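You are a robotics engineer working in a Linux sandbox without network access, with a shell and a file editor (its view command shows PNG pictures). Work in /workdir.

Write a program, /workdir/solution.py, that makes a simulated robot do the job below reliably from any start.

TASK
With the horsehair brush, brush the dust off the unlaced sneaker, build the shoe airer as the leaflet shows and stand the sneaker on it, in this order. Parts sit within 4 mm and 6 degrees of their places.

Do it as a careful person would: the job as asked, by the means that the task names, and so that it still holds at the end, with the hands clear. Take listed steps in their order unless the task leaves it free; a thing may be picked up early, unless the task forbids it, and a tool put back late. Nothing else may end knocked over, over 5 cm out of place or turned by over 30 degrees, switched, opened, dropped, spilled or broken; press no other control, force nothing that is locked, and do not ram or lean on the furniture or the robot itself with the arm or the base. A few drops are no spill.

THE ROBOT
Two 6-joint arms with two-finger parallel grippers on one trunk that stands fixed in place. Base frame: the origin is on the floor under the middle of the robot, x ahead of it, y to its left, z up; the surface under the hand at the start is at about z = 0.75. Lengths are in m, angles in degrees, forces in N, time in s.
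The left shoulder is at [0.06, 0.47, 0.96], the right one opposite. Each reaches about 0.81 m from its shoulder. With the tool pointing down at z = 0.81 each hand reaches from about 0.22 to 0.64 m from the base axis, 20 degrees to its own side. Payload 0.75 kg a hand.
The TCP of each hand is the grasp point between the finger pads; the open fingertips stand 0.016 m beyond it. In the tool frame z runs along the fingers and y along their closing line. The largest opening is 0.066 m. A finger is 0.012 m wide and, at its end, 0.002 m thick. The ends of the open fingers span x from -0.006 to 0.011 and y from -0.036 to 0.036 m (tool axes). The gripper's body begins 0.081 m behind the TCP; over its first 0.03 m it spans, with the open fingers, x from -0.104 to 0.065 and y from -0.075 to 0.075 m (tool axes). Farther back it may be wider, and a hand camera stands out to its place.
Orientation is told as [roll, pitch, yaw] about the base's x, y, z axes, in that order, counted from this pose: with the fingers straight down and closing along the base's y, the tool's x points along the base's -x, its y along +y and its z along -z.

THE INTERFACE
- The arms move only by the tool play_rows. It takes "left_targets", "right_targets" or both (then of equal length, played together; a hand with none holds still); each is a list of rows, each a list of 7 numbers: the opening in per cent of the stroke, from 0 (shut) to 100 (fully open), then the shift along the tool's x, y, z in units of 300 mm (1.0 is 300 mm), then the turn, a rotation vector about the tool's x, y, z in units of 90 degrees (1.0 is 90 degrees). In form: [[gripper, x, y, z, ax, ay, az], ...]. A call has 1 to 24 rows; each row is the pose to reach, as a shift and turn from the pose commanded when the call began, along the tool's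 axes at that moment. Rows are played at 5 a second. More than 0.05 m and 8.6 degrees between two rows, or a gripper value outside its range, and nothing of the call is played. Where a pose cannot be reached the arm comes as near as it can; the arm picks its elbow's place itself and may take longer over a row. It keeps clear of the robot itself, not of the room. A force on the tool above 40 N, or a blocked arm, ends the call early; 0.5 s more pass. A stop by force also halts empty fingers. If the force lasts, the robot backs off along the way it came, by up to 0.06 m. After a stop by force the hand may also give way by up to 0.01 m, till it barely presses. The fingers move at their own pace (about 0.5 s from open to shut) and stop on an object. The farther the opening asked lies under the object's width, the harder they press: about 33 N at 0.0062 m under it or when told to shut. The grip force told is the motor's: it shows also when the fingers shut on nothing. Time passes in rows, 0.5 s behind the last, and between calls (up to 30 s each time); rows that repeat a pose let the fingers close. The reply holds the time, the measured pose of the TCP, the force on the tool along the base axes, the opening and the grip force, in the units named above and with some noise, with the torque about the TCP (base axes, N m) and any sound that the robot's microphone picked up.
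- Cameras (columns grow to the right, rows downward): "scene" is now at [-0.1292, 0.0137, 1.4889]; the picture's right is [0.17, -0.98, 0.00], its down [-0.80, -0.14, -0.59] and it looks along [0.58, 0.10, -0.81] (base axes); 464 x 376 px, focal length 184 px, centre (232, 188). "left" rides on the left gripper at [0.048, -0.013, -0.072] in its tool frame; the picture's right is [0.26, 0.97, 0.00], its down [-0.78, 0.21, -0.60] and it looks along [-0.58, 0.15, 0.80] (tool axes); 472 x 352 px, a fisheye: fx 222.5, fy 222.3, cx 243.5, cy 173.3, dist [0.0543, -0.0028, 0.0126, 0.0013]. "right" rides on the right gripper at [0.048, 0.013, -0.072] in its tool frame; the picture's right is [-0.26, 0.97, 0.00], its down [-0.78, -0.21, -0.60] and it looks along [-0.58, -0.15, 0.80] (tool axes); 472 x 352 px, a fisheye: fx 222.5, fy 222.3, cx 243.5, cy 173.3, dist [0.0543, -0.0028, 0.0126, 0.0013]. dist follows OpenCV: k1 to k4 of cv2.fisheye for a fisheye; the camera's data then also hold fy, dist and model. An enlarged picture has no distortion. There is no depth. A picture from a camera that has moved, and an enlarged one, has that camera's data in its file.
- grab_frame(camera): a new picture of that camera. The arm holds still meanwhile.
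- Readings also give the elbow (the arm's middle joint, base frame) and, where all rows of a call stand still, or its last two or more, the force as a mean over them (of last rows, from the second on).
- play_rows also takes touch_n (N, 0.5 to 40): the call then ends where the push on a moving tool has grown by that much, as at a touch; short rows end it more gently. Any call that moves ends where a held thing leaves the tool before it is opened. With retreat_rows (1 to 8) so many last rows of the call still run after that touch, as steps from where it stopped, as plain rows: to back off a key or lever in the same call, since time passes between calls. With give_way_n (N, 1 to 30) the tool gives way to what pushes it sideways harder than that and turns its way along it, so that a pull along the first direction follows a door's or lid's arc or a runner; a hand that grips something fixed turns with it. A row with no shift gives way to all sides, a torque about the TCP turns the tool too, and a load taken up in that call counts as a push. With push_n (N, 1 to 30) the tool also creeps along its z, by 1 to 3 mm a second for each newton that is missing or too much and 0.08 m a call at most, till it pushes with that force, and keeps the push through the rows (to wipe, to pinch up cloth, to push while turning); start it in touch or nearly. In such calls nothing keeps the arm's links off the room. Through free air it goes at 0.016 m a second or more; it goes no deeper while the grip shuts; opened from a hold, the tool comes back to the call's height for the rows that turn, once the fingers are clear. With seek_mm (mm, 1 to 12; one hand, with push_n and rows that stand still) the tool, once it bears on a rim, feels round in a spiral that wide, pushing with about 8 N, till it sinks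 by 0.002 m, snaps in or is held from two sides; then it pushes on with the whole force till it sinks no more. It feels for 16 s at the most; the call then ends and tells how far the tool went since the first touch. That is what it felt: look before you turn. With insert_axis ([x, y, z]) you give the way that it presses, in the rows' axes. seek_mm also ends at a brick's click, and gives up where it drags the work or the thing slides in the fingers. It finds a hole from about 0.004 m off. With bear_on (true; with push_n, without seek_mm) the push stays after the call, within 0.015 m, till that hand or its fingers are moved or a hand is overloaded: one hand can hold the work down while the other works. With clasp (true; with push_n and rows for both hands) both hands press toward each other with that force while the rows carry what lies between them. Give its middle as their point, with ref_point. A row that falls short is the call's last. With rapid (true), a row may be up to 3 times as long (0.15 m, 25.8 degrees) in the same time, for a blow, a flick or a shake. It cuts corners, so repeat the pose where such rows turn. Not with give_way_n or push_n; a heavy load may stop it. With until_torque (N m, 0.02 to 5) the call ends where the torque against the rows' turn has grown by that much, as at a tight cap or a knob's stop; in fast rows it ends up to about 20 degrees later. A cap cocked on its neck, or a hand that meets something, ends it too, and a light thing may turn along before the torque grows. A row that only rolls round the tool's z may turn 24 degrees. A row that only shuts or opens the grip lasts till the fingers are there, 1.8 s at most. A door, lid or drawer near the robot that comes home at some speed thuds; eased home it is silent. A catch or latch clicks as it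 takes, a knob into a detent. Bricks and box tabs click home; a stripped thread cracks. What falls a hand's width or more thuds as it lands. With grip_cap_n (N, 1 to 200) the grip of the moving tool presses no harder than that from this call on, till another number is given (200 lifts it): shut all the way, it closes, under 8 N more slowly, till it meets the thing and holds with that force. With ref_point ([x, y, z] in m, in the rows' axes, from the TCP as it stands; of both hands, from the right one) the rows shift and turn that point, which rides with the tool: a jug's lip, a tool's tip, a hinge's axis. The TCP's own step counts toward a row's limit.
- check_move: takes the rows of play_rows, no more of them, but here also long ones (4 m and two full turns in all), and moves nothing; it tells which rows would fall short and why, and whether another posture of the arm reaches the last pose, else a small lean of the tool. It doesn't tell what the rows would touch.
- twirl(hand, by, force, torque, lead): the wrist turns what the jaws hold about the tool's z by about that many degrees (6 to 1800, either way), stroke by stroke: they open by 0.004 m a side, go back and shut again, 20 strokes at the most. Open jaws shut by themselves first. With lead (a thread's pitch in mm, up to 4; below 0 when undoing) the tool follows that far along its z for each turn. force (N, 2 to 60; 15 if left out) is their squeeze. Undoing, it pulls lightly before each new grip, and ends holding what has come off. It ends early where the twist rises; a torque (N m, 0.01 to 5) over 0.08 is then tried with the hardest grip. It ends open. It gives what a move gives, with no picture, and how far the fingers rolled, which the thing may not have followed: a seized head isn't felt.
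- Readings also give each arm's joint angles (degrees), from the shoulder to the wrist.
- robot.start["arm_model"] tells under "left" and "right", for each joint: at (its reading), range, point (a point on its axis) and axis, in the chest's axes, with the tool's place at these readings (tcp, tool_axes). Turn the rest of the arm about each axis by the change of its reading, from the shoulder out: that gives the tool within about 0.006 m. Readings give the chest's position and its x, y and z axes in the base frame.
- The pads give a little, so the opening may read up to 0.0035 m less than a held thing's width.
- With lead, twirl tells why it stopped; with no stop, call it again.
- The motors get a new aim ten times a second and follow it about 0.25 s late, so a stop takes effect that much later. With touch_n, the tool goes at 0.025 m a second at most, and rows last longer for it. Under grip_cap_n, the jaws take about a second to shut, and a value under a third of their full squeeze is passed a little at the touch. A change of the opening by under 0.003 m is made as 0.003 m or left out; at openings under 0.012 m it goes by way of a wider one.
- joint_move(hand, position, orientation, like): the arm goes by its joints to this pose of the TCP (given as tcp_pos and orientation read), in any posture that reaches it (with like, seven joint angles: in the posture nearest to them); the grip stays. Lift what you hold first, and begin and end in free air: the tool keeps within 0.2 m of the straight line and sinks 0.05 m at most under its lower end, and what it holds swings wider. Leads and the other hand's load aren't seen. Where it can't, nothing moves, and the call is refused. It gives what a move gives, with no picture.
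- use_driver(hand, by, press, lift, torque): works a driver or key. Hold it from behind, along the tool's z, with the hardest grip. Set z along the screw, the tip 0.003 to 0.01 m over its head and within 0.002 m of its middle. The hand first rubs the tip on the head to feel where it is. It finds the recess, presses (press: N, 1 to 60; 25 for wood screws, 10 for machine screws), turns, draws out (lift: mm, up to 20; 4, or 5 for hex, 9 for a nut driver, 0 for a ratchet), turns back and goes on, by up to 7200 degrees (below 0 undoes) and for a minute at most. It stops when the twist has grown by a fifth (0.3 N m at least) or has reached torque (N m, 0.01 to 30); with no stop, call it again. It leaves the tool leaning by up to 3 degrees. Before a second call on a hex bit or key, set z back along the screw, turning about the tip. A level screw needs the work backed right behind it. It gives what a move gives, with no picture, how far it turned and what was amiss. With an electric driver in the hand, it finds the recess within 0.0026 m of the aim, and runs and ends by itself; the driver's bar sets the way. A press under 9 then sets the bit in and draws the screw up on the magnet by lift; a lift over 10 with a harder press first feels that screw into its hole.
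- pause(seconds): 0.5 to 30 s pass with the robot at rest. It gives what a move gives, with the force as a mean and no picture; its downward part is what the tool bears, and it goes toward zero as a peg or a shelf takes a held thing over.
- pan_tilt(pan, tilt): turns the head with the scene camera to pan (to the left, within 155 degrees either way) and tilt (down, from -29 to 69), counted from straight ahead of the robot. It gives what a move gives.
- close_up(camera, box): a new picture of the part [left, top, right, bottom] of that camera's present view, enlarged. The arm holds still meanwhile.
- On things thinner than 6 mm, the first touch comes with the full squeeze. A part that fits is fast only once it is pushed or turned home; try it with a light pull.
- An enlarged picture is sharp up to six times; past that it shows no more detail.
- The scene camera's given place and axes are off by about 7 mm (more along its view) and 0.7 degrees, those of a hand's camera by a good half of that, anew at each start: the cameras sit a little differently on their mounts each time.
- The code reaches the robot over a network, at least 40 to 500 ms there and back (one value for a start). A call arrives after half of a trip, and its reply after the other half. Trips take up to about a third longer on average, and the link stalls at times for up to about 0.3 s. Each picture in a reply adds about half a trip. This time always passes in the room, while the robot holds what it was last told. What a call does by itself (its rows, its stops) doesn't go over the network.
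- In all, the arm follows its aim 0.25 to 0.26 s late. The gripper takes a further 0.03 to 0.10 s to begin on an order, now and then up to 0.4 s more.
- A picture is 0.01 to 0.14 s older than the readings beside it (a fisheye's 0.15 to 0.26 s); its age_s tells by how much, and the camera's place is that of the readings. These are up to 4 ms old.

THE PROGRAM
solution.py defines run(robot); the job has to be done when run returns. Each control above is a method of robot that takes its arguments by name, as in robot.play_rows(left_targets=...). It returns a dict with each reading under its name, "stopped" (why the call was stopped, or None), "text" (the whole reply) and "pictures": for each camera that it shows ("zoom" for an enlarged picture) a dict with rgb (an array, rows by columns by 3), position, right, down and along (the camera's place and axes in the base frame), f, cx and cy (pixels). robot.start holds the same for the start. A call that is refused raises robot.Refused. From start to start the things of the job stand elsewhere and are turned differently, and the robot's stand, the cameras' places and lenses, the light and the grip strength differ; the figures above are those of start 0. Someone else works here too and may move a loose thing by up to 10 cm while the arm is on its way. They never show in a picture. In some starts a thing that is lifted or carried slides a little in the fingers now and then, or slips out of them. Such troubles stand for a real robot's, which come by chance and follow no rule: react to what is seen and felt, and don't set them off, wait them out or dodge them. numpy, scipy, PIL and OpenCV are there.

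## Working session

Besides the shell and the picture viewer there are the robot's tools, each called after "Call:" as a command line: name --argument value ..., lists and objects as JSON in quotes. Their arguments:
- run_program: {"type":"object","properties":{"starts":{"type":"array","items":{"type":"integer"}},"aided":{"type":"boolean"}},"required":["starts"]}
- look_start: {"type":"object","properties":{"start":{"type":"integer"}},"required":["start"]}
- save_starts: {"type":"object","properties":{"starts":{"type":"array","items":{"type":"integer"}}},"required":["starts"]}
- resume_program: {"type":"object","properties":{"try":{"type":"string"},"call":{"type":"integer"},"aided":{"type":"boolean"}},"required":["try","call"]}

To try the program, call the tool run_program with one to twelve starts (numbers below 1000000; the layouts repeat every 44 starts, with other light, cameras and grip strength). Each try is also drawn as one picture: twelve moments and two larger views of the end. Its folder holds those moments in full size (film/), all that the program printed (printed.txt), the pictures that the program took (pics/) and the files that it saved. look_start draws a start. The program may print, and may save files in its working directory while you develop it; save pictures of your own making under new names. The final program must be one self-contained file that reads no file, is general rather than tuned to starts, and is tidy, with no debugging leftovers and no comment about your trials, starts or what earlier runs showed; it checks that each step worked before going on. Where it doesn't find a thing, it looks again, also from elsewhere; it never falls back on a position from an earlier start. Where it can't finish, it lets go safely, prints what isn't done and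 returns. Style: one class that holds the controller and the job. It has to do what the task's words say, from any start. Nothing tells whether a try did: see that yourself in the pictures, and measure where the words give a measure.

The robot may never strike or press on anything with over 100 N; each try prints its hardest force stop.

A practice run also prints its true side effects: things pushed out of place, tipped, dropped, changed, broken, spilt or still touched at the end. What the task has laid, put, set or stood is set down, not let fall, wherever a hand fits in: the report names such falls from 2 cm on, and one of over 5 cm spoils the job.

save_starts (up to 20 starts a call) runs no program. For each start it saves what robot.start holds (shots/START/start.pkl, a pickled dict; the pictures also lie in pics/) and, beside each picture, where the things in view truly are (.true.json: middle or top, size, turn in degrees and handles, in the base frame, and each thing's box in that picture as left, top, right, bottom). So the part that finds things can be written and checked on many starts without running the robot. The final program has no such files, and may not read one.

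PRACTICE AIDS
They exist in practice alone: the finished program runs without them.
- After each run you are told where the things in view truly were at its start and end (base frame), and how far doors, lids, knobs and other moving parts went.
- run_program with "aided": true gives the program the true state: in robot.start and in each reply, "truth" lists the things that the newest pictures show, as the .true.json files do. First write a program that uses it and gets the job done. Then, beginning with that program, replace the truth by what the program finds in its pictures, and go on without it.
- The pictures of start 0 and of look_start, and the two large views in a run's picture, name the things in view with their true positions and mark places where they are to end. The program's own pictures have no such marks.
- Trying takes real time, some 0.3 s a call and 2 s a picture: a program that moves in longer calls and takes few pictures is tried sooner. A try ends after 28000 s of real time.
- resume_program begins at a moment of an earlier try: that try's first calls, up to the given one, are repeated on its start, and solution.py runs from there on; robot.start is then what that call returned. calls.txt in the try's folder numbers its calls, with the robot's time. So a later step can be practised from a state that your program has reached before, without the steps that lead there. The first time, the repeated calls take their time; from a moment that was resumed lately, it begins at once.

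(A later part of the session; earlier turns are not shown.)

```bash
cd /workdir; cat src/i_handle.py src/j_brush.py
```

```text
    # ------------------------------------------------------------ places

    def slot(self, k, cost=0):
        return [make_place(shift((2 * k - 1) * SLOT_X, 0, SLOT_FLOOR), self.foot, SLIDE_IN, cost)]

    def notch(self, k):
        """Where a bar lies in a pair of notches, either way round."""
        ends = [apply(inverse(world(self.foot)) @ world(side), np.r_[0, NOTCHES[k]] * MM)
                for side in self.sides]
        yaw = math.atan2(*(ends[1] - ends[0])[1::-1]) / DEG
        middle = shift(0, (ends[0][1] + ends[1][1]) / 2, SLOT_FLOOR + NOTCHES[k][1] * MM)
        return [make_place(middle @ spin(z=yaw + flip), self.foot, DROP_IN) for flip in (0, 180)]

    def perch(self):
        """Where the sneaker stands: toe up the slope of the slats, heel at the heel stop."""
        return [make_place(shift(0, -33.6 * MM, 72.9 * MM) @ spin(y=-7.85, z=-90), self.foot, BACK_IN)]

    def brush_places(self):
        """Where the brush was, and near enough to that for a hand that hardly reaches."""
        home = world(self.brush.home)
        return self.vacant(self.brush, [
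            make_place(shift(x, y) @ home, None, [step @ lean for step in LAY_DOWN],
                       cost + math.hypot(x, y) / 0.01)
            for x, y in ((0, 0), (-0.012, 0), (-0.025, 0), (-0.015, -0.02), (-0.015, 0.02))
            for cost, lean in BRUSH_LEANS[:5]])

    def shelves(self, thing):
        """Where a thing may wait for another hand or another grasp."""
        if thing is self.sneaker:
            return self.vacant(thing, [
                make_place(shift(x, y, TABLE_TOP - BOARD_TOP) @ spin(z=yaw), self.board, cost=5 * (x - y + 0.05))
                for x in (0.19, 0.22) for y in (0.14, 0.18, 0.22) for yaw in (-105, -90, -75, 75, 90, 105)])
        if thing is self.brush:
            return self.vacant(thing, [make_place(shift(0, y, SLOT_FLOOR) @ spin(z=yaw), self.foot)
                                       for y in (-0.06, 0, 0.06) for yaw in (-110, -90, -70, 70, 90, 110)],
                               [self.board, self.foot])
        if thing in self.sides:
            return self.slot(self.sides.index(thing), cost=5)
        flat = [make_place(shift(-0.02, -0.175) @ spin(z=yaw), self.board) for yaw in (0, 180)]
        return self.vacant(thing, flat + [place for k in range(1, 6) for place in self.notch(k)],
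                           [self.board] + self.sides)

    def vacant(self, thing, places, supports=()):
        """The places at which a thing is clear of all others, and of the brush's own place."""
        others = [other for other in self.known if other is not thing and other not in supports]
        if self.brush.home and thing is not self.brush:
            others.append(frame(None, self.brush.home, self.brush.shape))
        return [place for place in places if all(
            distance(frame(None, place, part.shape), other, 9 * MM) > 8 * MM
            for part in thing.parts[:2] for other in others)]

    # ------------------------------------------------------------ planning

    def strain(self, arm, thing, grasp, at, taking=False):
        """The cost of having a hand open round a thing at a pose; infinite if it can't be there.
        In taking it, the hand has to keep clear of the thing, too."""
        tool = at @ grasp.at
        above = backed_off(tool, 0.045)
        joints = joints_for(arm, tool) if within_reach(arm, tool) and within_reach(arm, above) else None
        if joints is None or leeway(arm, joints) < 6 * DEG or joints_for(arm, above) is None:
            return math.inf
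        before = arm.held, thing.parent, thing.at
        arm.held, thing.parent, thing.at = None, None, at if taking else shift(z=-1)
        room = self.clearance(arm, joints, grasp.gape, [self.table, self.board] + thing.parts, 15 * MM)
        arm.held, thing.parent, thing.at = before
        if room < 2 * MM:
            return math.inf
        return 30 * MM / room - 2 + max(0, stretch(arm, tool) - 0.57) / 0.015 + abs(joints[5]) / 2

    def holds(self, thing, start, arms, grasps):
        """The ways to get hold of a thing at a pose, or where it is if none is given. Each comes
        with the least that it can cost, the cheapest first."""
        for arm in arms:
            if start is None and arm.held is thing:
                return [(0, arm, Record(at=inverse(arm.hold.at @ thing.at), gape=arm.grasp.gape, leans=[]))]
        free = [arm for arm in arms if arm.held is None or arm.held is thing]
        return sorted(((grasp.cost + 2 * self.shunned.count(grasp), arm, grasp)
                       for arm in free for grasp in (thing.grasps if grasps is None else grasps)), key=lambda way: way[0])

    def plan(self, thing, places, arms, grasps=None, start=None):
        """The cheapest way for one hand to take a thing to one of some places, or just to take it."""
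        best = Record(cost=math.inf, place=None)
        holds, start = self.holds(thing, start, arms, grasps), world(thing) if start is None else start
        goals = [(place, world(place) @ place.entry[-1])
                 for place in sorted(places, key=COST) if place.cost < math.inf]
        for least, arm, grasp in holds:
            near = [(place, goal) for place, goal in goals if within_reach(arm, goal @ grasp.at)]
            if places and not (near and least + near[0][0].cost < best.cost - 0.5):
                continue
            cost, lean = math.inf if grasp.leans else 0, None
            for more, tilt in grasp.leans:
                if least + more < min(cost, best.cost - 0.5):
                    total = least + more + self.strain(arm, thing, grasp, start @ tilt, taking=True)
                    cost, lean = (total, tilt) if total < cost else (cost, lean)
            for place, goal in near or [(None, None)]:
                total = cost
                if place and cost + place.cost < best.cost - 0.5:
                    total += place.cost + self.strain(arm, thing, grasp, goal)
                    total += norm(turn_of(goal @ inverse(start))) / 3
                elif place:
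                    break
                if total < best.cost:
                    best = Record(cost=total, arm=arm, grasp=grasp, lean=lean, place=place)
        return best

    # ------------------------------------------------------------ handling

    def watch(self, arm, thing):
        """Measure a thing that a hand is about to take."""
        self.steady()
        view = self.view_of(thing, 40 * MM) if thing is self.sneaker else self.hand_view(arm)
        level = spread([2, 2, 0.3], [0.2, 0.2, 1.5])
        tests = [(level, 0.68, 1), (level, 0.72, 3)] if world(thing)[2, 2] > 0.9995 else [(ASLANT, 0.72, 1)]
        if not any(self.measure([view], [thing], [(thing, doubt)], arm, *test)
                   for doubt, *test in tests + [(ASLANT, 0.75, 2)]):
            self.forget(thing)
            raise RuntimeError('the %s is not where it was' % thing.name)

    def watch_load(self, arm, place=None):
        """Measure how a thing sits in the fingers, and where the hand and the airer are.
        Returns the last picture."""
        thing = arm.held
        self.steady()
        self.check_load(arm)
        views = [] if thing is self.sneaker else [self.hand_view(arm)]
        if place or thing in (self.sneaker, self.brush):
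            views.append(self.view_of(thing, 30 * MM if place else 5 * MM))
        things, loose = [thing], [(arm.hold, thing.play)]
        if place and place.parent is self.foot:
            things.append(self.foot)
            loose.append((self.foot, spread([1, 1, 0], [0, 0, 0.4])))
        hold = arm.hold.at
        guesses = [(0, 1)] + [(swing, 4) for swing in (0, 20, -20, 40, -40)]
        for least, count in ((0.75, 6), (0.62, 6), (0.52, 2)):
            for swing, wider in guesses[:count]:
                arm.hold.at = spin(y=swing) @ hold
                if self.measure(views, things, loose, arm, least, wider):
                    return views[-1]
        raise RuntimeError('the %s has shifted in the fingers' % thing.name)

    def check_load(self, arm):
        if not has_hold(arm):
            raise RuntimeError('the %s is not in the fingers' % arm.held.name)

    def tool_for(self, arm, at):
        """The tool's pose that brings a hand's load to a pose."""
        return at @ inverse(arm.hold.at @ arm.held.at)

    def pick(self, thing, way):
        """Take a thing from where it lies, or from the other hand."""
        arm, grasp, other = way.arm, way.grasp, self.partner(way.arm)
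        self.grasp, arm.grasp, arm.opening = grasp, grasp, grasp.gape

        def above(height):
            return backed_off(world(thing) @ way.lean @ grasp.at, height)

        self.travel(arm, drawn_in(arm, above(grasp.depth + 0.03)))
        self.watch(arm, thing)
        self.go(arm, above(grasp.depth + 0.008), pace=10 * MM)
        self.watch(arm, thing)
        self.go(arm, above(grasp.depth + 0.002), above(0), pace=6 * MM)
        if norm(gap(arm.tool.at, above(0))[:3]) > 3 * MM:
            self.go(arm, above(0))
        if norm(gap(arm.tool.at, above(0))[:3]) < 6 * MM:
            # The fingers centre the thing between them; what is off along their faces stays.
            arm.hold.at = moved(np.eye(4), gap(np.eye(4), inverse(arm.tool.at) @ above(0)) * (1, 0, 1, 0, 1, 0))
            self.grip(arm, 0, 2)
        if not has_hold(arm):
            self.withdraw(arm)
            self.forget(thing)
            raise RuntimeError('the fingers did not close on the %s' % thing.name)
        back = rolled_back(way.lean, arm.width) if thing is self.brush else np.eye(4)
        axes = pose(axes=world(thing)[:3, :3])
        arm.origin = make_place(thing.at, thing.parent, [axes.T @ step @ axes @ way.lean @ back for step in DROP_IN])
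        arm.held, thing.parent, thing.at = thing, arm.hold, inverse(grasp.at) @ back
        thing.home = thing.home or arm.origin
        if other.held is thing:
            arm.origin, other.held = other.origin, None
            self.withdraw(other)
        self.lift(arm, 0.03)
        self.check_load(arm)

    def put(self, arm, place):
        """Lower the load into a place, and let go once it is down."""
        thing = arm.held

        def way_in(aside=0):
            return [self.tool_for(arm, world(place) @ shift(aside, aside) @ step) for step in place.entry]

        self.travel(arm, drawn_in(arm, shift(z=0.025) @ way_in()[0]))
        for aside in np.array([0, 0, 1, -1, 0, 1.8, -1.8]) * MM:
            self.watch_load(arm, place)
            self.go(arm, way_in(aside)[0])
            self.watch_load(arm, place)
            self.go(arm, *way_in(aside)[1:], pace=3.5 * MM)
            self.watch_load(arm, place)
            if misplaced(thing, world(place) @ place.entry[-1])[2] < 1.8 * thing.slack:
                return self.release(arm, place)
            self.lift(arm, 0.03)
        raise RuntimeError('the %s does not go into its place' % thing.name)

    def withdraw(self, arm):
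        self.grip(arm, arm.grasp.gape)
        self.go(arm, drawn_in(arm, backed_off(arm.tool.at, arm.grasp.depth + 0.02)), pace=10 * MM)
        self.park(arm)

    def release(self, arm, place):
        thing, arm.held = arm.held, None
        thing.parent, thing.at = place.parent, place.at
        self.withdraw(arm)
        self.refresh(thing)

    def carry(self, thing, way):
        if way.cost == math.inf:
            self.shunned.append(thing)
            raise RuntimeError('no hand can take the %s where it is to go' % thing.name)
        if way.arm.held is not thing:
            self.pick(thing, way)
        if way.place:
            self.put(way.arm, way.place)

    def relay(self, thing, places, arms, grasps=None):
        """The cheapest way to a shelf from which one of the given hands can take a thing on."""
        shelves = self.shelves(thing)
        for shelf in shelves:
            shelf.cost += 4 + self.plan(thing, places, arms, grasps, world(shelf)).cost
        return self.plan(thing, shelves, self.arms) if shelves else Record(cost=math.inf)

    def hand_over(self, giver, grasps):
        """Hold a load aslant between the arms and take it with the other hand, which is returned."""
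        thing, taker, best = giver.held, self.partner(giver), Record(cost=math.inf)
        self.watch_load(giver)
        for x, y, heading, lean in itertools.product((0.3, 0.4), (-0.08, 0.08), range(0, 360, 30), (-45, 45)):
            tool = shift(x, y, 0.93) @ spin(x=lean, z=heading) @ DOWN
            joints = joints_for(giver, tool) if within_reach(giver, tool) else None
            if joints is not None and self.clearance(giver, joints, giver.width) > 20 * MM:
                set_body(giver, joints, giver.width)
                way = self.plan(thing, [], [taker], grasps, world(thing))
                set_body(giver, giver.joints, giver.width)
                way.cost, way.tool = way.cost + effort(giver, joints), tool
                best = min(best, way, key=COST)
        if best.cost < math.inf:
            self.travel(giver, best.tool)
            self.settle(giver)
            self.watch_load(giver)
        self.carry(thing, best)
        return taker

    def stand_up(self, thing, places):
        """Take a toppled thing to one of some places: from hand to hand, a quarter turn each time."""
        takings = {arm.name: [grasp for grasp in thing.takings if any(
            self.strain(arm, thing, grasp, world(place) @ place.entry[-1]) < math.inf for place in places)]
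            for arm in self.arms}
        way = self.plan(thing, [], [self.partner(arm) for arm in self.arms if takings[arm.name]], thing.rescues)
        self.carry(thing, way)
        arm = self.hand_over(way.arm, BRUSH_ON_SIDE) if way.grasp in BRUSH_ON_BACK else way.arm
        arm = self.hand_over(arm, takings[self.partner(arm).name])
        self.watch_load(arm)
        self.carry(thing, self.plan(thing, places, [arm]))

    def bring(self, thing, places, arms, grasps=None):
        """Take a thing to one of some places, or with none given just take it; by way of a shelf
        if one grasp can hardly do that."""
        if all(arm.held is not thing for arm in self.arms):
            self.refresh(thing)
            if toppled(thing):
                self.stand_up(thing, places + self.shelves(thing))
                if sits(thing, places):
                    return None
        way = self.plan(thing, places, arms, grasps)
        relay = self.relay(thing, places, arms, grasps) if way.cost > 10 else way
        if relay.cost < way.cost:
            self.carry(thing, relay)
            way = self.plan(thing, places, arms, grasps)
        self.carry(thing, way)
        return way

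    # ------------------------------------------------------------ brushing

    def brush_tool(self, at, brush, patch, k, offset):
        """The right tool's pose with the bristles at a patch's kth point, or off it along the
        patch's axes, for a pose of the sneaker."""
        return self.tool_for(self.arms[1], at @ shift(*patch.points[k] + patch.axes @ offset) @ brush)

    def brush_choices(self, patch):
        """The best ways to hold the brush to a patch that keep the hands apart."""
        left, right = self.arms
        choices = []
        for brush in brush_poses(patch, np.sign(self.tool_for(right, np.eye(4))[0, 3])):
            tools = [self.brush_tool(world(self.sneaker), brush.at, patch, *end) for end in STROKE_ENDS]
            if all(distance(frame(tool, None, PALM), part, 20 * MM) > 15 * MM
                   for tool in tools for part in left.body[:-1] + self.sneaker.parts):
                choices.append(brush)
        return sorted(choices, key=COST)[:8]

    def stations(self, patch):
        """Where to hold the sneaker, low over the foot and with a patch in the scene camera's view,
        and how to hold the brush to that patch."""
        facing, brushes = spin(z=-math.atan2(*patch.axes[1::-1, 2]) / DEG), self.brush_choices(patch)
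        for tilt, heading in itertools.product((0, 15, 30), range(150, 286, 15)):
            turned = spin(y=-tilt, z=heading) @ facing
            middle = world(self.foot)[:3, 3] - (0, 0, apply(turned, self.sneaker.corners)[:, 2].min())
            shown = unit(self.head.at[:3, 3] - middle) @ apply(turned, patch.axes[:, 2])
            cost = tilt / 30 + abs(heading - 210) / 90 + 12 * max(0, 0.55 - shown)
            for x, y, z, brush in itertools.product((-0.04, 0.03, 0.1), (-0.04, 0.03, 0.1),
                                                    (0.045, 0.075, 0.11, 0.15), brushes):
                yield Record(at=shift(*middle + (x, y, z)) @ turned, brush=brush.at, postures=[],
                             cost=cost + brush.cost + 15 * z)

    def reaches(self, patch, way):
        """Whether the hands reach all of a patch; adds their postures and efforts to the way."""
        left, right = self.arms
        way.joints = joints_for(left, self.tool_for(left, way.at))
        if way.joints is None:
            return False
        for end in (*STROKE_ENDS, (-1, STAND_OFF)):
            way.postures.append(joints_for(right, self.brush_tool(way.at, way.brush, patch, *end)))
            if way.postures[-1] is None or np.ptp(way.postures, axis=0).max() > 0.6:
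                return False
        way.cost += effort(left, way.joints) + max(effort(right, joints) for joints in way.postures) - 2.3
        return True

    def has_room(self, patch, way):
        """Whether both hands can get to their poses and have room there."""
        left, right = self.arms
        if self.clearance(left, way.joints, left.width) < 15 * MM:
            return False
        set_body(left, way.joints, left.width)
        free = (all(self.clearance(right, posture, right.width, self.sneaker.parts) > 10 * MM
                    for posture in way.postures)
                and self.route(right, true_forward(right, way.postures[-1])[0], (0, 30 * MM, 12 * MM)))
        set_body(left, left.joints, left.width)
        return free and self.route(left, self.tool_for(left, way.at))

    def station(self, patch):
        """The easiest way to have both hands at a patch."""
        ways = sorted(self.stations(patch), key=COST)
        while ways:
            way = ways.pop(0)
            if way.postures:
                if self.has_room(patch, way):
                    return way
            elif self.reaches(patch, way):
                bisect.insort(ways, way, key=COST)
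        raise RuntimeError('the brush does not reach a part of the sneaker')

    def rub(self, patch, brush, depth):
        """Run the bristles to and fro over a patch, then take the brush away. Both arms give way
        to the push, so after each round the strokes are shifted by what they have missed."""
        right, at, offset = self.arms[1], world(self.sneaker), np.array([0, 0, -depth])
        clear = self.brush_tool(at, brush, patch, -1, STAND_OFF)
        self.travel(right, clear)
        self.check_load(right)
        for _ in range(3):
            tools = [self.brush_tool(at, brush, patch, k, offset) for k in range(len(patch.points))]
            planned = self.go(right, *tools, pace=20 * MM)
            reached = (inverse(world(self.sneaker)) @ world(self.brush) @ inverse(brush))[:3, 3]
            missed = (patch.points[-1] - reached) @ patch.axes[:, 1]
            offset[1] = np.clip(offset[1] + 0.8 * missed, -8 * MM, 14 * MM)
            right.joints = planned  # lest the servo make up for the push
        self.go(right, clear, pace=20 * MM)
        self.rest_brush()

    def rest_brush(self):
        """Hold the brush out of the way and side-on to the scene camera, and measure it."""
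        right, spot = self.arms[1], apply(world(self.board), (-0.02, -0.29, 0.17))
        sight = spot - self.head.at[:3, 3]
        self.travel(right, drawn_in(right, pose(spot) @ spin(z=math.atan2(sight[0], -sight[1]) / DEG) @ DOWN))
        self.watch_load(right)

    def hues(self, patch):
        """How blue the spots of a patch look; not a number where they don't show plain leather.
        The dust is beige, so this grows as it comes off."""
        view = self.watch_load(self.arms[0])
        colours = np.log(cv2.GaussianBlur(view.rgb, (0, 0), 1.5) + 1)
        hues, square = colours[..., 2] - colours[..., 0], np.ones((7, 7))
        steep = cv2.morphologyEx(np.dstack([hues, colours[..., 1] / 4]), cv2.MORPH_GRADIENT, square)
        hues[(steep.max(2) > 0.07) | (view.rgb.mean(2) < 70)] = np.nan
        hues = sample(hues, project(view, apply(world(self.sneaker), patch.spots))[0])
        return np.where(hues > np.fmax.reduce(hues, None) - 0.15, hues, np.nan)

    def clean(self, patch):
        """Brush a patch, each time more firmly, till its hue has changed much at once, or has
        changed and changes no more."""
        if any(loosened(arm.hold.at) for arm in self.arms):
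            raise RuntimeError('the brush or the sneaker has slid in the fingers')
        left, way = self.arms[0], self.station(patch)
        self.travel(left, self.tool_for(left, way.at))
        self.settle(left)
        hues = self.hues(patch)
        for depth in (8, 10, 13):
            self.rub(patch, way.brush, depth * MM)
            before, hues = hues, self.hues(patch)
            changes = (hues - before)[np.isfinite(hues - before)]
            change = np.median(changes) if len(changes) > 5 else 0
            patch.gain += change
            if change > 0.026 or change < 0.006 and patch.gain > 0.012:
                break
        self.dusty.remove(patch)
```

```bash
cd /workdir; cat src/k_job.py src/z_run.py src/f_kinds.py; cat x3.py mk.sh
```

```text
    # ------------------------------------------------------------ the job

    def prepare(self):
        """Get the hands out of the way, find the things and calibrate cameras and arms."""
        for arm in self.arms[::-1]:
            self.calibrate_camera(arm)
            self.lift(arm, max(PARKED[arm.name][2, 3] - arm.tool.at[2, 3], 0), 25 * MM)
            self.park(arm)
        self.survey()
        for group, centre, extent in ((self.slats, (0.01, -0.26, 0), (0.1, 0.13)),
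                                      ([self.heel_stop], (0.01, -0.32, 0), (0.1, 0.1)),
                                      ([self.brush], (0.2, -0.1, 0), (0.1, 0.12)),
                                      ([self.sneaker], (0.25, 0.15, 0), (0.12, 0.16))):
            self.find(group, apply(world(self.board), centre), extent)
        for arm in self.arms:
            self.calibrate_arm(arm)

    def brush_sneaker(self):
        """The left hand holds the sneaker by one wall while the right one brushes the other side."""
        left, right = self.arms
        while self.dusty:
            if not right.held:
                self.bring(self.brush, [], [right], BRUSHING_GRASPS)
                self.rest_brush()
            sides = {patch.side for patch in self.dusty}
            grasps = [grasp for side in sides for grasp in PINCHES[-side]]
            if left.held:
                self.carry(self.sneaker, self.relay(self.sneaker, [], [left], grasps))
            grasp = self.bring(self.sneaker, [], [left], grasps).grasp
            self.watch_load(left)
            for patch in [patch for patch in self.dusty if grasp in PINCHES[-patch.side]]:
                self.clean(patch)
        if left.held:
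            self.carry(self.sneaker, self.relay(self.sneaker, self.perch(), [left]))
        if np.median([patch.gain for patch in self.patches]) < 0.008:
            raise RuntimeError('the sneaker looks as dusty as before')

    def return_brush(self):
        def is_back():
            offset = gap(world(self.brush), world(self.brush.home))
            return (self.brush in self.known and not self.arms[1].held
                    and norm(offset[:3]) < 0.04 and norm(offset[3:]) < 25 * DEG)

        if not is_back() and self.brush_places():
            self.bring(self.brush, self.brush_places(), self.arms)
        if not is_back():
            raise RuntimeError('the brush is not back in its place')

    def install(self, group, places):
        """Bring the nearest of some like things to a place, till one sits there."""
        for share in (0.7, 0.7, 0.7, 0.85, 1):
            if any(thing in self.known and sits(thing, places, share) for thing in group):
                return
            if share < 1:
                goal = world(places[0])[:3, 3]
                nearest = min(group, key=lambda thing: norm(world(thing)[:3, 3] - goal) + self.shunned.count(thing))
                self.bring(nearest, places, self.arms)
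        raise RuntimeError('the %s does not sit in its place' % group[0].name)

    def build_airer(self):
        """As the leaflet shows: the sides, the heel stop at their low end, and the five slats."""
        self.refresh(self.foot)
        for k in (1, 0):
            self.install([self.sides[k]], self.slot(k))
        self.install([self.heel_stop], self.notch(0))
        loose = list(self.slats)
        for k in range(1, 6):
            self.install(loose, self.notch(k))
            loose = [slat for slat in loose if not sits(slat, self.notch(k))]
        for bar in self.slats + [self.heel_stop]:
            self.refresh(bar)
            if not any(sits(bar, self.notch(k)) for k in range(6)):
                raise RuntimeError('the %s has left its notches' % bar.name)

    def stand_sneaker(self):
        self.install([self.sneaker], self.perch())

    def lower_blindly(self, arm, place):
        """Take a load over a place, if there is a way, and straight down till it bears on something."""
        with contextlib.suppress(RuntimeError):
            self.travel(arm, drawn_in(arm, shift(z=0.045) @ self.tool_for(arm, world(place) @ place.entry[-1])))
        tool, joints = arm.tool.at, arm.joints
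        while joints is not None and self.clearance(arm, joints, arm.width, (), MM) > 0:
            tool = true_forward(arm, joints)[0]
            joints = joints_for(arm, drawn_in(arm, shift(z=-2 * MM) @ tool))
        self.go(arm, drawn_in(arm, shift(z=-4 * MM) @ tool), pace=4 * MM)

    def let_go(self, arm):
        """Set down what a hand holds, if need be without seeing it, and park the hand."""
        thing = arm.held
        if thing and arm.width > 2.5 * MM:
            parts = [other for other in self.known if other not in (self.brush, self.sneaker)]
            places = self.vacant(thing, [arm.origin], parts) + self.shelves(thing)
            place = self.plan(thing, places, [arm]).place or arm.origin
            with contextlib.suppress(RuntimeError):
                self.put(arm, place)
            if arm.held:
                self.lower_blindly(arm, place)
        if arm.held:
            arm.held = None
            self.forget(thing)
            self.withdraw(arm)
        self.park(arm)

    def recover(self):
        """After a mishap: empty and park both hands, and look at everything anew."""
        self.shunned.append(self.grasp)
        for arm in sorted(self.arms, key=lambda arm: bool(arm.held) and has_hold(arm)):
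            self.let_go(arm)
            while self.lost:
                self.refresh(self.lost.pop())
        for thing in [thing for thing in self.known if thing is not self.board]:
            with contextlib.suppress(RuntimeError):
                self.refresh(thing)

    def insist(self, step):
        """Do a step, which goes on from wherever it has got to. Returns the trouble, if it lasts."""
        for attempt in range(12):
            try:
                if attempt:
                    self.recover()
                return step()
            except (RuntimeError, self.robot.Refused) as error:
                trouble = str(error)
        return trouble

    def work(self):
        steps = {'finding the things': self.prepare, 'brushing the sneaker': self.brush_sneaker,
                 'putting the brush back': self.return_brush, 'building the airer': self.build_airer,
                 'standing the sneaker on the airer': self.stand_sneaker}
        for k, step in enumerate(steps.values()):
            trouble = self.insist(step)
            if trouble:
                for arm in self.arms:
                    with contextlib.suppress(RuntimeError, self.robot.Refused):
                        self.let_go(arm)
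                print('Stopped, as %s. Not done: %s.' % (trouble, ', '.join(list(steps)[k:])))
                return
        print('The sneaker is brushed and stands on the airer.')


def run(robot):
    ShoeCare(robot).work()
# ---------------------------------------------------------------- how the things are found and held

FINGERTIP = shift(4.2 * MM, 0, 17.9 * MM)


def rolled(angle, height):
    return shift(z=height * MM) @ spin(x=angle) @ shift(z=-height * MM)


def resting(shape, at):
    """A pose raised or lowered till the shape touches the ground."""
    return shift(z=-apply(at, shape.corners)[:, 2].min()) @ at


def leaning(shape, height, angles):
    """A thing rolled onto an edge, as a slanting hand takes or leaves it; each pose with a cost."""
    return [((angle / 10) ** 2, resting(shape, rolled(angle, height))) for angle in angles]


def rolled_back(lean, width):
    """How far the brush has failed to roll with a slanting hand. It holds the fingers wider then."""
    askew = np.interp(width / MM, (39.2, 41.3, 43.7), (0, 8, 22))
    return rolled(-np.clip(turn_of(lean)[0] / DEG, -askew, askew), 32)


def grasps_along(site, jaws, offsets, tilts=range(-40, 41, 10), leans=((0, np.eye(4)),), flips=(0, 0)):
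    """Tool poses that close across a site's x axis with the fingertips at it. jaws tells in mm how
    far the fingers are open round the thing, between which widths they are on it, and how far they
    reach down its sides. flips is the cost of having the camera behind the fingers and ahead."""
    gape, narrowest, widest, depth = np.array(jaws) * MM
    return [Record(key=object(), gape=gape, widths=(narrowest, widest), depth=depth, leans=leans,
                   cost=abs(offset) / 40 + (tilt / 25) ** 2 + flips[flip],
                   at=site @ shift(offset * MM, 0, 5 * MM * math.sin(abs(tilt) * DEG))
                   @ spin(y=tilt) @ spin(z=180 * flip) @ DOWN @ inverse(FINGERTIP))
            for offset, tilt, flip in itertools.product(offsets, tilts, (0, 1))]


def sideways(middle, beyond, *more):
    """Grasps of a thing that lies on either side, with the fingertips some mm beyond its middle."""
    return [grasp for roll in (90, -90)
            for grasp in grasps_along(middle @ spin(x=roll) @ shift(z=-beyond * MM), *more)]


def pinches(side, x, tilts, cost=0):
    """Grasps of the wall beside the sneaker's ankle, on its right (-1) or its left side (1)."""
    wall = shift(x * MM, side * 38 * MM, 60 * MM) @ spin(x=8.5 * side, z=8.5 * side)
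    return grasps_along(wall, (36, 4, 21, 32), [0], tilts,
                        leaning(SNEAKER[0], 76, np.arange(0, 29, 7) * -side),
                        (cost + 1 - side, cost + 1 + side))


def backed_off(tool, height):
    """A tool's pose raised by some height in the plane of its fingers."""
    way = (0, 0, 1) - tool[2, 1] * tool[:3, 1]
    return shift(*way * height / way[2]) @ tool


# Beside the robot's platform there is room only for the thin ends of the fingers.
SIDE_GRASPS = [grasp for z, jaws, offsets, cost in ((34, (26, 4, 13, 35), (-15, 0), 0),
                                                    (45, (18, 4, 13, 24), (-3,), 3))
               for grasp in grasps_along(shift(z=z * MM) @ spin(z=90), jaws, offsets,
                                         range(-30, 31, 10), flips=(cost, cost))]
HEEL_STOP_SITE, HEEL_STOP_JAWS = shift(z=20 * MM), (38, 11, 20, 22)
BRUSH_SITE, BRUSH_JAWS = shift(z=18 * MM), (58, 34, 45, 24)
BRUSH_LEANS = leaning(BRUSH[1], 32, (0, -8, 8, -16, 16, -22, 22))
BRUSH_ON_SIDE = sideways(shift(z=20.8 * MM), 6, (62, 25, 47, 26), (-32, 32))
BRUSH_ON_BACK = grasps_along(shift(z=36 * MM) @ spin(x=180), (58, 34, 45, 36), (-30, 30))
# For brushing it is held at the end that works, where a push has no leverage on the grip. Its
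# other end is on the camera's side.
BRUSHING_GRASPS = [grasp for grasp in grasps_along(BRUSH_SITE, BRUSH_JAWS, (-38, 38), (-12, -3, 6), BRUSH_LEANS[:3])
                   if grasp.at[0, 0] * grasp.at[0, 3] < 0]
PINCHES = {side: pinches(side, -66, [-10]) for side in (-1, 1)}

# A search goes by grain and yaws, after a fall also by rests; sharpness is the share of the edges
# that a good fit meets. A toppled thing is lifted by one of its rescues, and the other hand has it
# upright by one of its takings. play: how it may shift in the fingers. slack: how far from its
# place it may end.
FIXTURE_KIND = dict(sharpness=0.9, grain=4 * MM, yaws=range(-45, 46, 5), rests=[])
PART_KIND = dict(play=spread([1.5, 0.2, 1], [0.5, 2, 0.4]), slack=4 * MM)
SIDE_KIND = dict(PART_KIND, sharpness=0.85, grain=3 * MM, yaws=range(0, 360, 4),
                 rests=[spin(y=angle) for angle in (0, 30, -30, 60, -60, 90, -90)],
                 rescues=sideways(shift(0, -22 * MM, 26.2 * MM) @ spin(z=90), 1.9, (63, 48, 57, 8), [0], (-8, 0, 8)),
                 takings=grasps_along(shift(z=26 * MM) @ spin(z=90), (26, 4, 13, 35), (-70, 30, 42)),
                 grasps=SIDE_GRASPS)
SLAT_KIND = dict(PART_KIND, sharpness=0.92, grain=2 * MM, yaws=range(0, 180, 4), rescues=[], takings=[],
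                 rests=[spin(y=angle) for angle in (0, 15, -15, 32, -32)] + [spin(x=25), spin(x=-25)],
                 grasps=grasps_along(shift(z=3.5 * MM), (27, 11, 20, 12), range(-26, 27, 13),
                                     leans=leaning(SLAT, 9, (0, -10, 10, -20, 20))))
HEEL_STOP_KIND = dict(SLAT_KIND, sharpness=0.85, rests=[spin(x=angle) for angle in (0, 30, -30, 60, -60, 90)],
                      rescues=sideways(shift(z=21 * MM), 4, (56, 37, 47, 12), (-38, 38)),
                      takings=grasps_along(HEEL_STOP_SITE, HEEL_STOP_JAWS, (-24, 24)),
                      grasps=grasps_along(HEEL_STOP_SITE, HEEL_STOP_JAWS, range(-26, 27, 13),
                                          leans=leaning(HEEL_STOP, 28, (0, -15, 15, -24, 24, -30, 30))))
BRUSH_KIND = dict(sharpness=0.98, grain=3 * MM, yaws=range(0, 180, 8), slack=8 * MM,
                  rests=[spin(x=angle) for angle in (0, 90, -90, 180)],
                  rescues=BRUSH_ON_SIDE + BRUSH_ON_BACK,
                  takings=grasps_along(BRUSH_SITE, BRUSH_JAWS, (-26, 26)),
                  grasps=grasps_along(BRUSH_SITE, BRUSH_JAWS, range(-24, 25, 12), range(-50, 51, 10), BRUSH_LEANS),
                  play=spread([1.5, 0.6, 1.5], [2.5, 3, 1]))
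SNEAKER_KIND = dict(sharpness=0.58, grain=4 * MM, yaws=range(0, 360, 8), rests=[spin()], slack=9 * MM,
                    rescues=[], takings=[],
                    grasps=sum((PINCHES[side] + pinches(side, -82, (0, 10, 20), 3) for side in (-1, 1)), []),
                    play=spread([1.5, 0.3, 1.2], [3, 3, 2]))


# ---------------------------------------------------------------- places

def tipped(y, z, angle):
    """A side with its high end tipped down, from that end's shift in millimetres."""
    return shift(0, (y - 124.8) * MM, z * MM) @ spin(x=angle) @ shift(y=124.8 * MM)


# The ways into a place, as poses seen from it. A side is hardly shorter than its slot: one end
# goes in first and slides up to the slot's end, then the other end comes down.
LAY_DOWN = [shift(z=12 * MM), shift(z=-4 * MM)]
BACK_IN = [shift(x * MM, 0, z * MM) for x, z in ((7, 14), (4, 3), (1, -3))]
DROP_IN = [shift(z=z * MM) for z in (21, 14, 14, -2.5)]
SLIDE_IN = [tipped(*step) for step in ((5, 23, 3), (5, 17, 3), (5, 7, 3), (-2, 7, 3), (-2, 7, 3),
                                       (-2, 7, 3), (-2, 6, 0), (0, -2.5, 0))]


def make_place(at, parent, entry=LAY_DOWN, cost=0):
    return frame(at, parent, entry=entry, cost=cost)


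def has_hold(arm):
    return arm.grasp.widths[0] < arm.width < arm.grasp.widths[1]


def toppled(thing):
    return world(thing)[2, 2] < 0.55


def loosened(hold):
    """Whether a load has turned or slid so far in the fingers that it needs a new grasp."""
    slide = gap(FINGERTIP, hold @ FINGERTIP)
    return norm(slide[:3]) > 12 * MM or norm(slide[3:]) > 26 * DEG


def sits(thing, places, share=1):
    return any(misplaced(thing, world(place)).max() < share * thing.slack for place in places)


# ---------------------------------------------------------------- the dusty part of the sneaker

def upper_at(along, up):
    """Points on the sneaker's upper. along counts the stations from the heel by the right side
    round the toe; up is 0 at the sole, 1 at half height, 2 at the top and 3 on the middle line."""
    rings = SNEAKER_RINGS[1:] * MM
    loop = np.concatenate([rings[..., [0, 1, 3]], rings[:, ::-1, [0, 2, 3]]], 1)
    grid = np.concatenate([loop, (loop[-1:] + loop[-1:, ::-1]) / 2 + (0, 0, 2 * MM)])
    where = np.broadcast_arrays(np.expand_dims(up, -1), np.expand_dims(along, -1), range(3))
    return ndimage.map_coordinates(grid, where, order=1, mode='grid-wrap')


def make_patch(side, along, up):
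    """A part of the upper: points for lengthwise strokes that rise and fall over it, its axes
    (along, up and out), and spots to watch."""
    u, v = 11.5 + side * (11.5 - np.mean(along)), np.mean(up)
    length, height = np.ptp(along) / 2, np.ptp(up) / 2
    ahead = unit(upper_at(u + 0.7, v) - upper_at(u - 0.7, v))
    out = unit(np.cross(ahead, upper_at(u, v + 0.45) - upper_at(u, v - 0.45)))
    phases, shares = np.arange(18) * math.tau / 18, np.linspace(-1, 1, 8)
    return Record(key=object(), side=side, gain=0, axes=np.array([ahead, np.cross(out, ahead), out]).T,
                  points=upper_at(u + length * np.cos(3 * phases), v + height * np.sin(phases + 0.35)),
                  spots=upper_at(u + 0.7 * length * shares, v + 1.2 * height * shares[:, None]))


def make_patches():
    """Two rows of patches from heel to toe on either side. All of the heel goes with the right."""
    low, high = (0.35, 0.85), (1.3, 1.75)
    heel = [make_patch(-1, along, up) for along in ((-2.5, -0.7), (-0.3, 1.5)) for up in (low, high)]
    return heel + [make_patch(side, along, up) for side in (-1, 1) for along, up in (
        ((1.9, 3.3), low), ((1.9, 3.3), high), ((3.5, 4.8), low), ((3.5, 4.7), high),
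        ((5.0, 6.2), low), ((4.85, 5.95), high), ((6.4, 7.6), low), ((6.0, 7.1), high),
        ((7.8, 9.1), (0.45, 1.05)), ((7.2, 8.4), (1.4, 1.75)), ((9.0, 10.7), (0.85, 1.45)),
        ((8.0, 9.6), (1.9, 2.5)))]


def brush_poses(patch, end):
    """Poses of the brush across a patch's strokes, with a corner at one end of its bristles at the
    origin and the rest slanting away; each with a cost. Strokes along the brush would turn it in
    the fingers."""
    for roll, pitch, yaw in itertools.product((-23, 23), (19, 11, 4), (0, -30, 30)):
        at = pose(axes=patch.axes) @ spin(roll, pitch * end, 90 * end + yaw)
        corner = min(BRUSH[1].corners, key=lambda corner: apply(at, corner) @ patch.axes[:, 2])
        yield Record(cost=((19 - pitch) / 9) ** 2 + abs(yaw) / 25, at=at @ shift(*-corner))


MAX_TROUBLES=8; MAX_CLOCK=3100
def experiment(s,T):
    for step in (s.prepare,s.brush_sneaker,s.return_brush,s.build_airer,s.stand_sneaker):
        t=s.insist(step)
        if t: print(t); return
    print('done',s.clock())
#!/bin/bash
# mk.sh [exp]  -> solution.py ; with an experiment file the dev wrapper is appended
cd /workdir
if [ -n "$1" ]; then cat src/[a-y]_*.py wrap.py $1 > solution.py; else cat src/[a-z]_*.py > solution.py; fi
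python3 -m py_compile solution.py && wc -l solution.py
```

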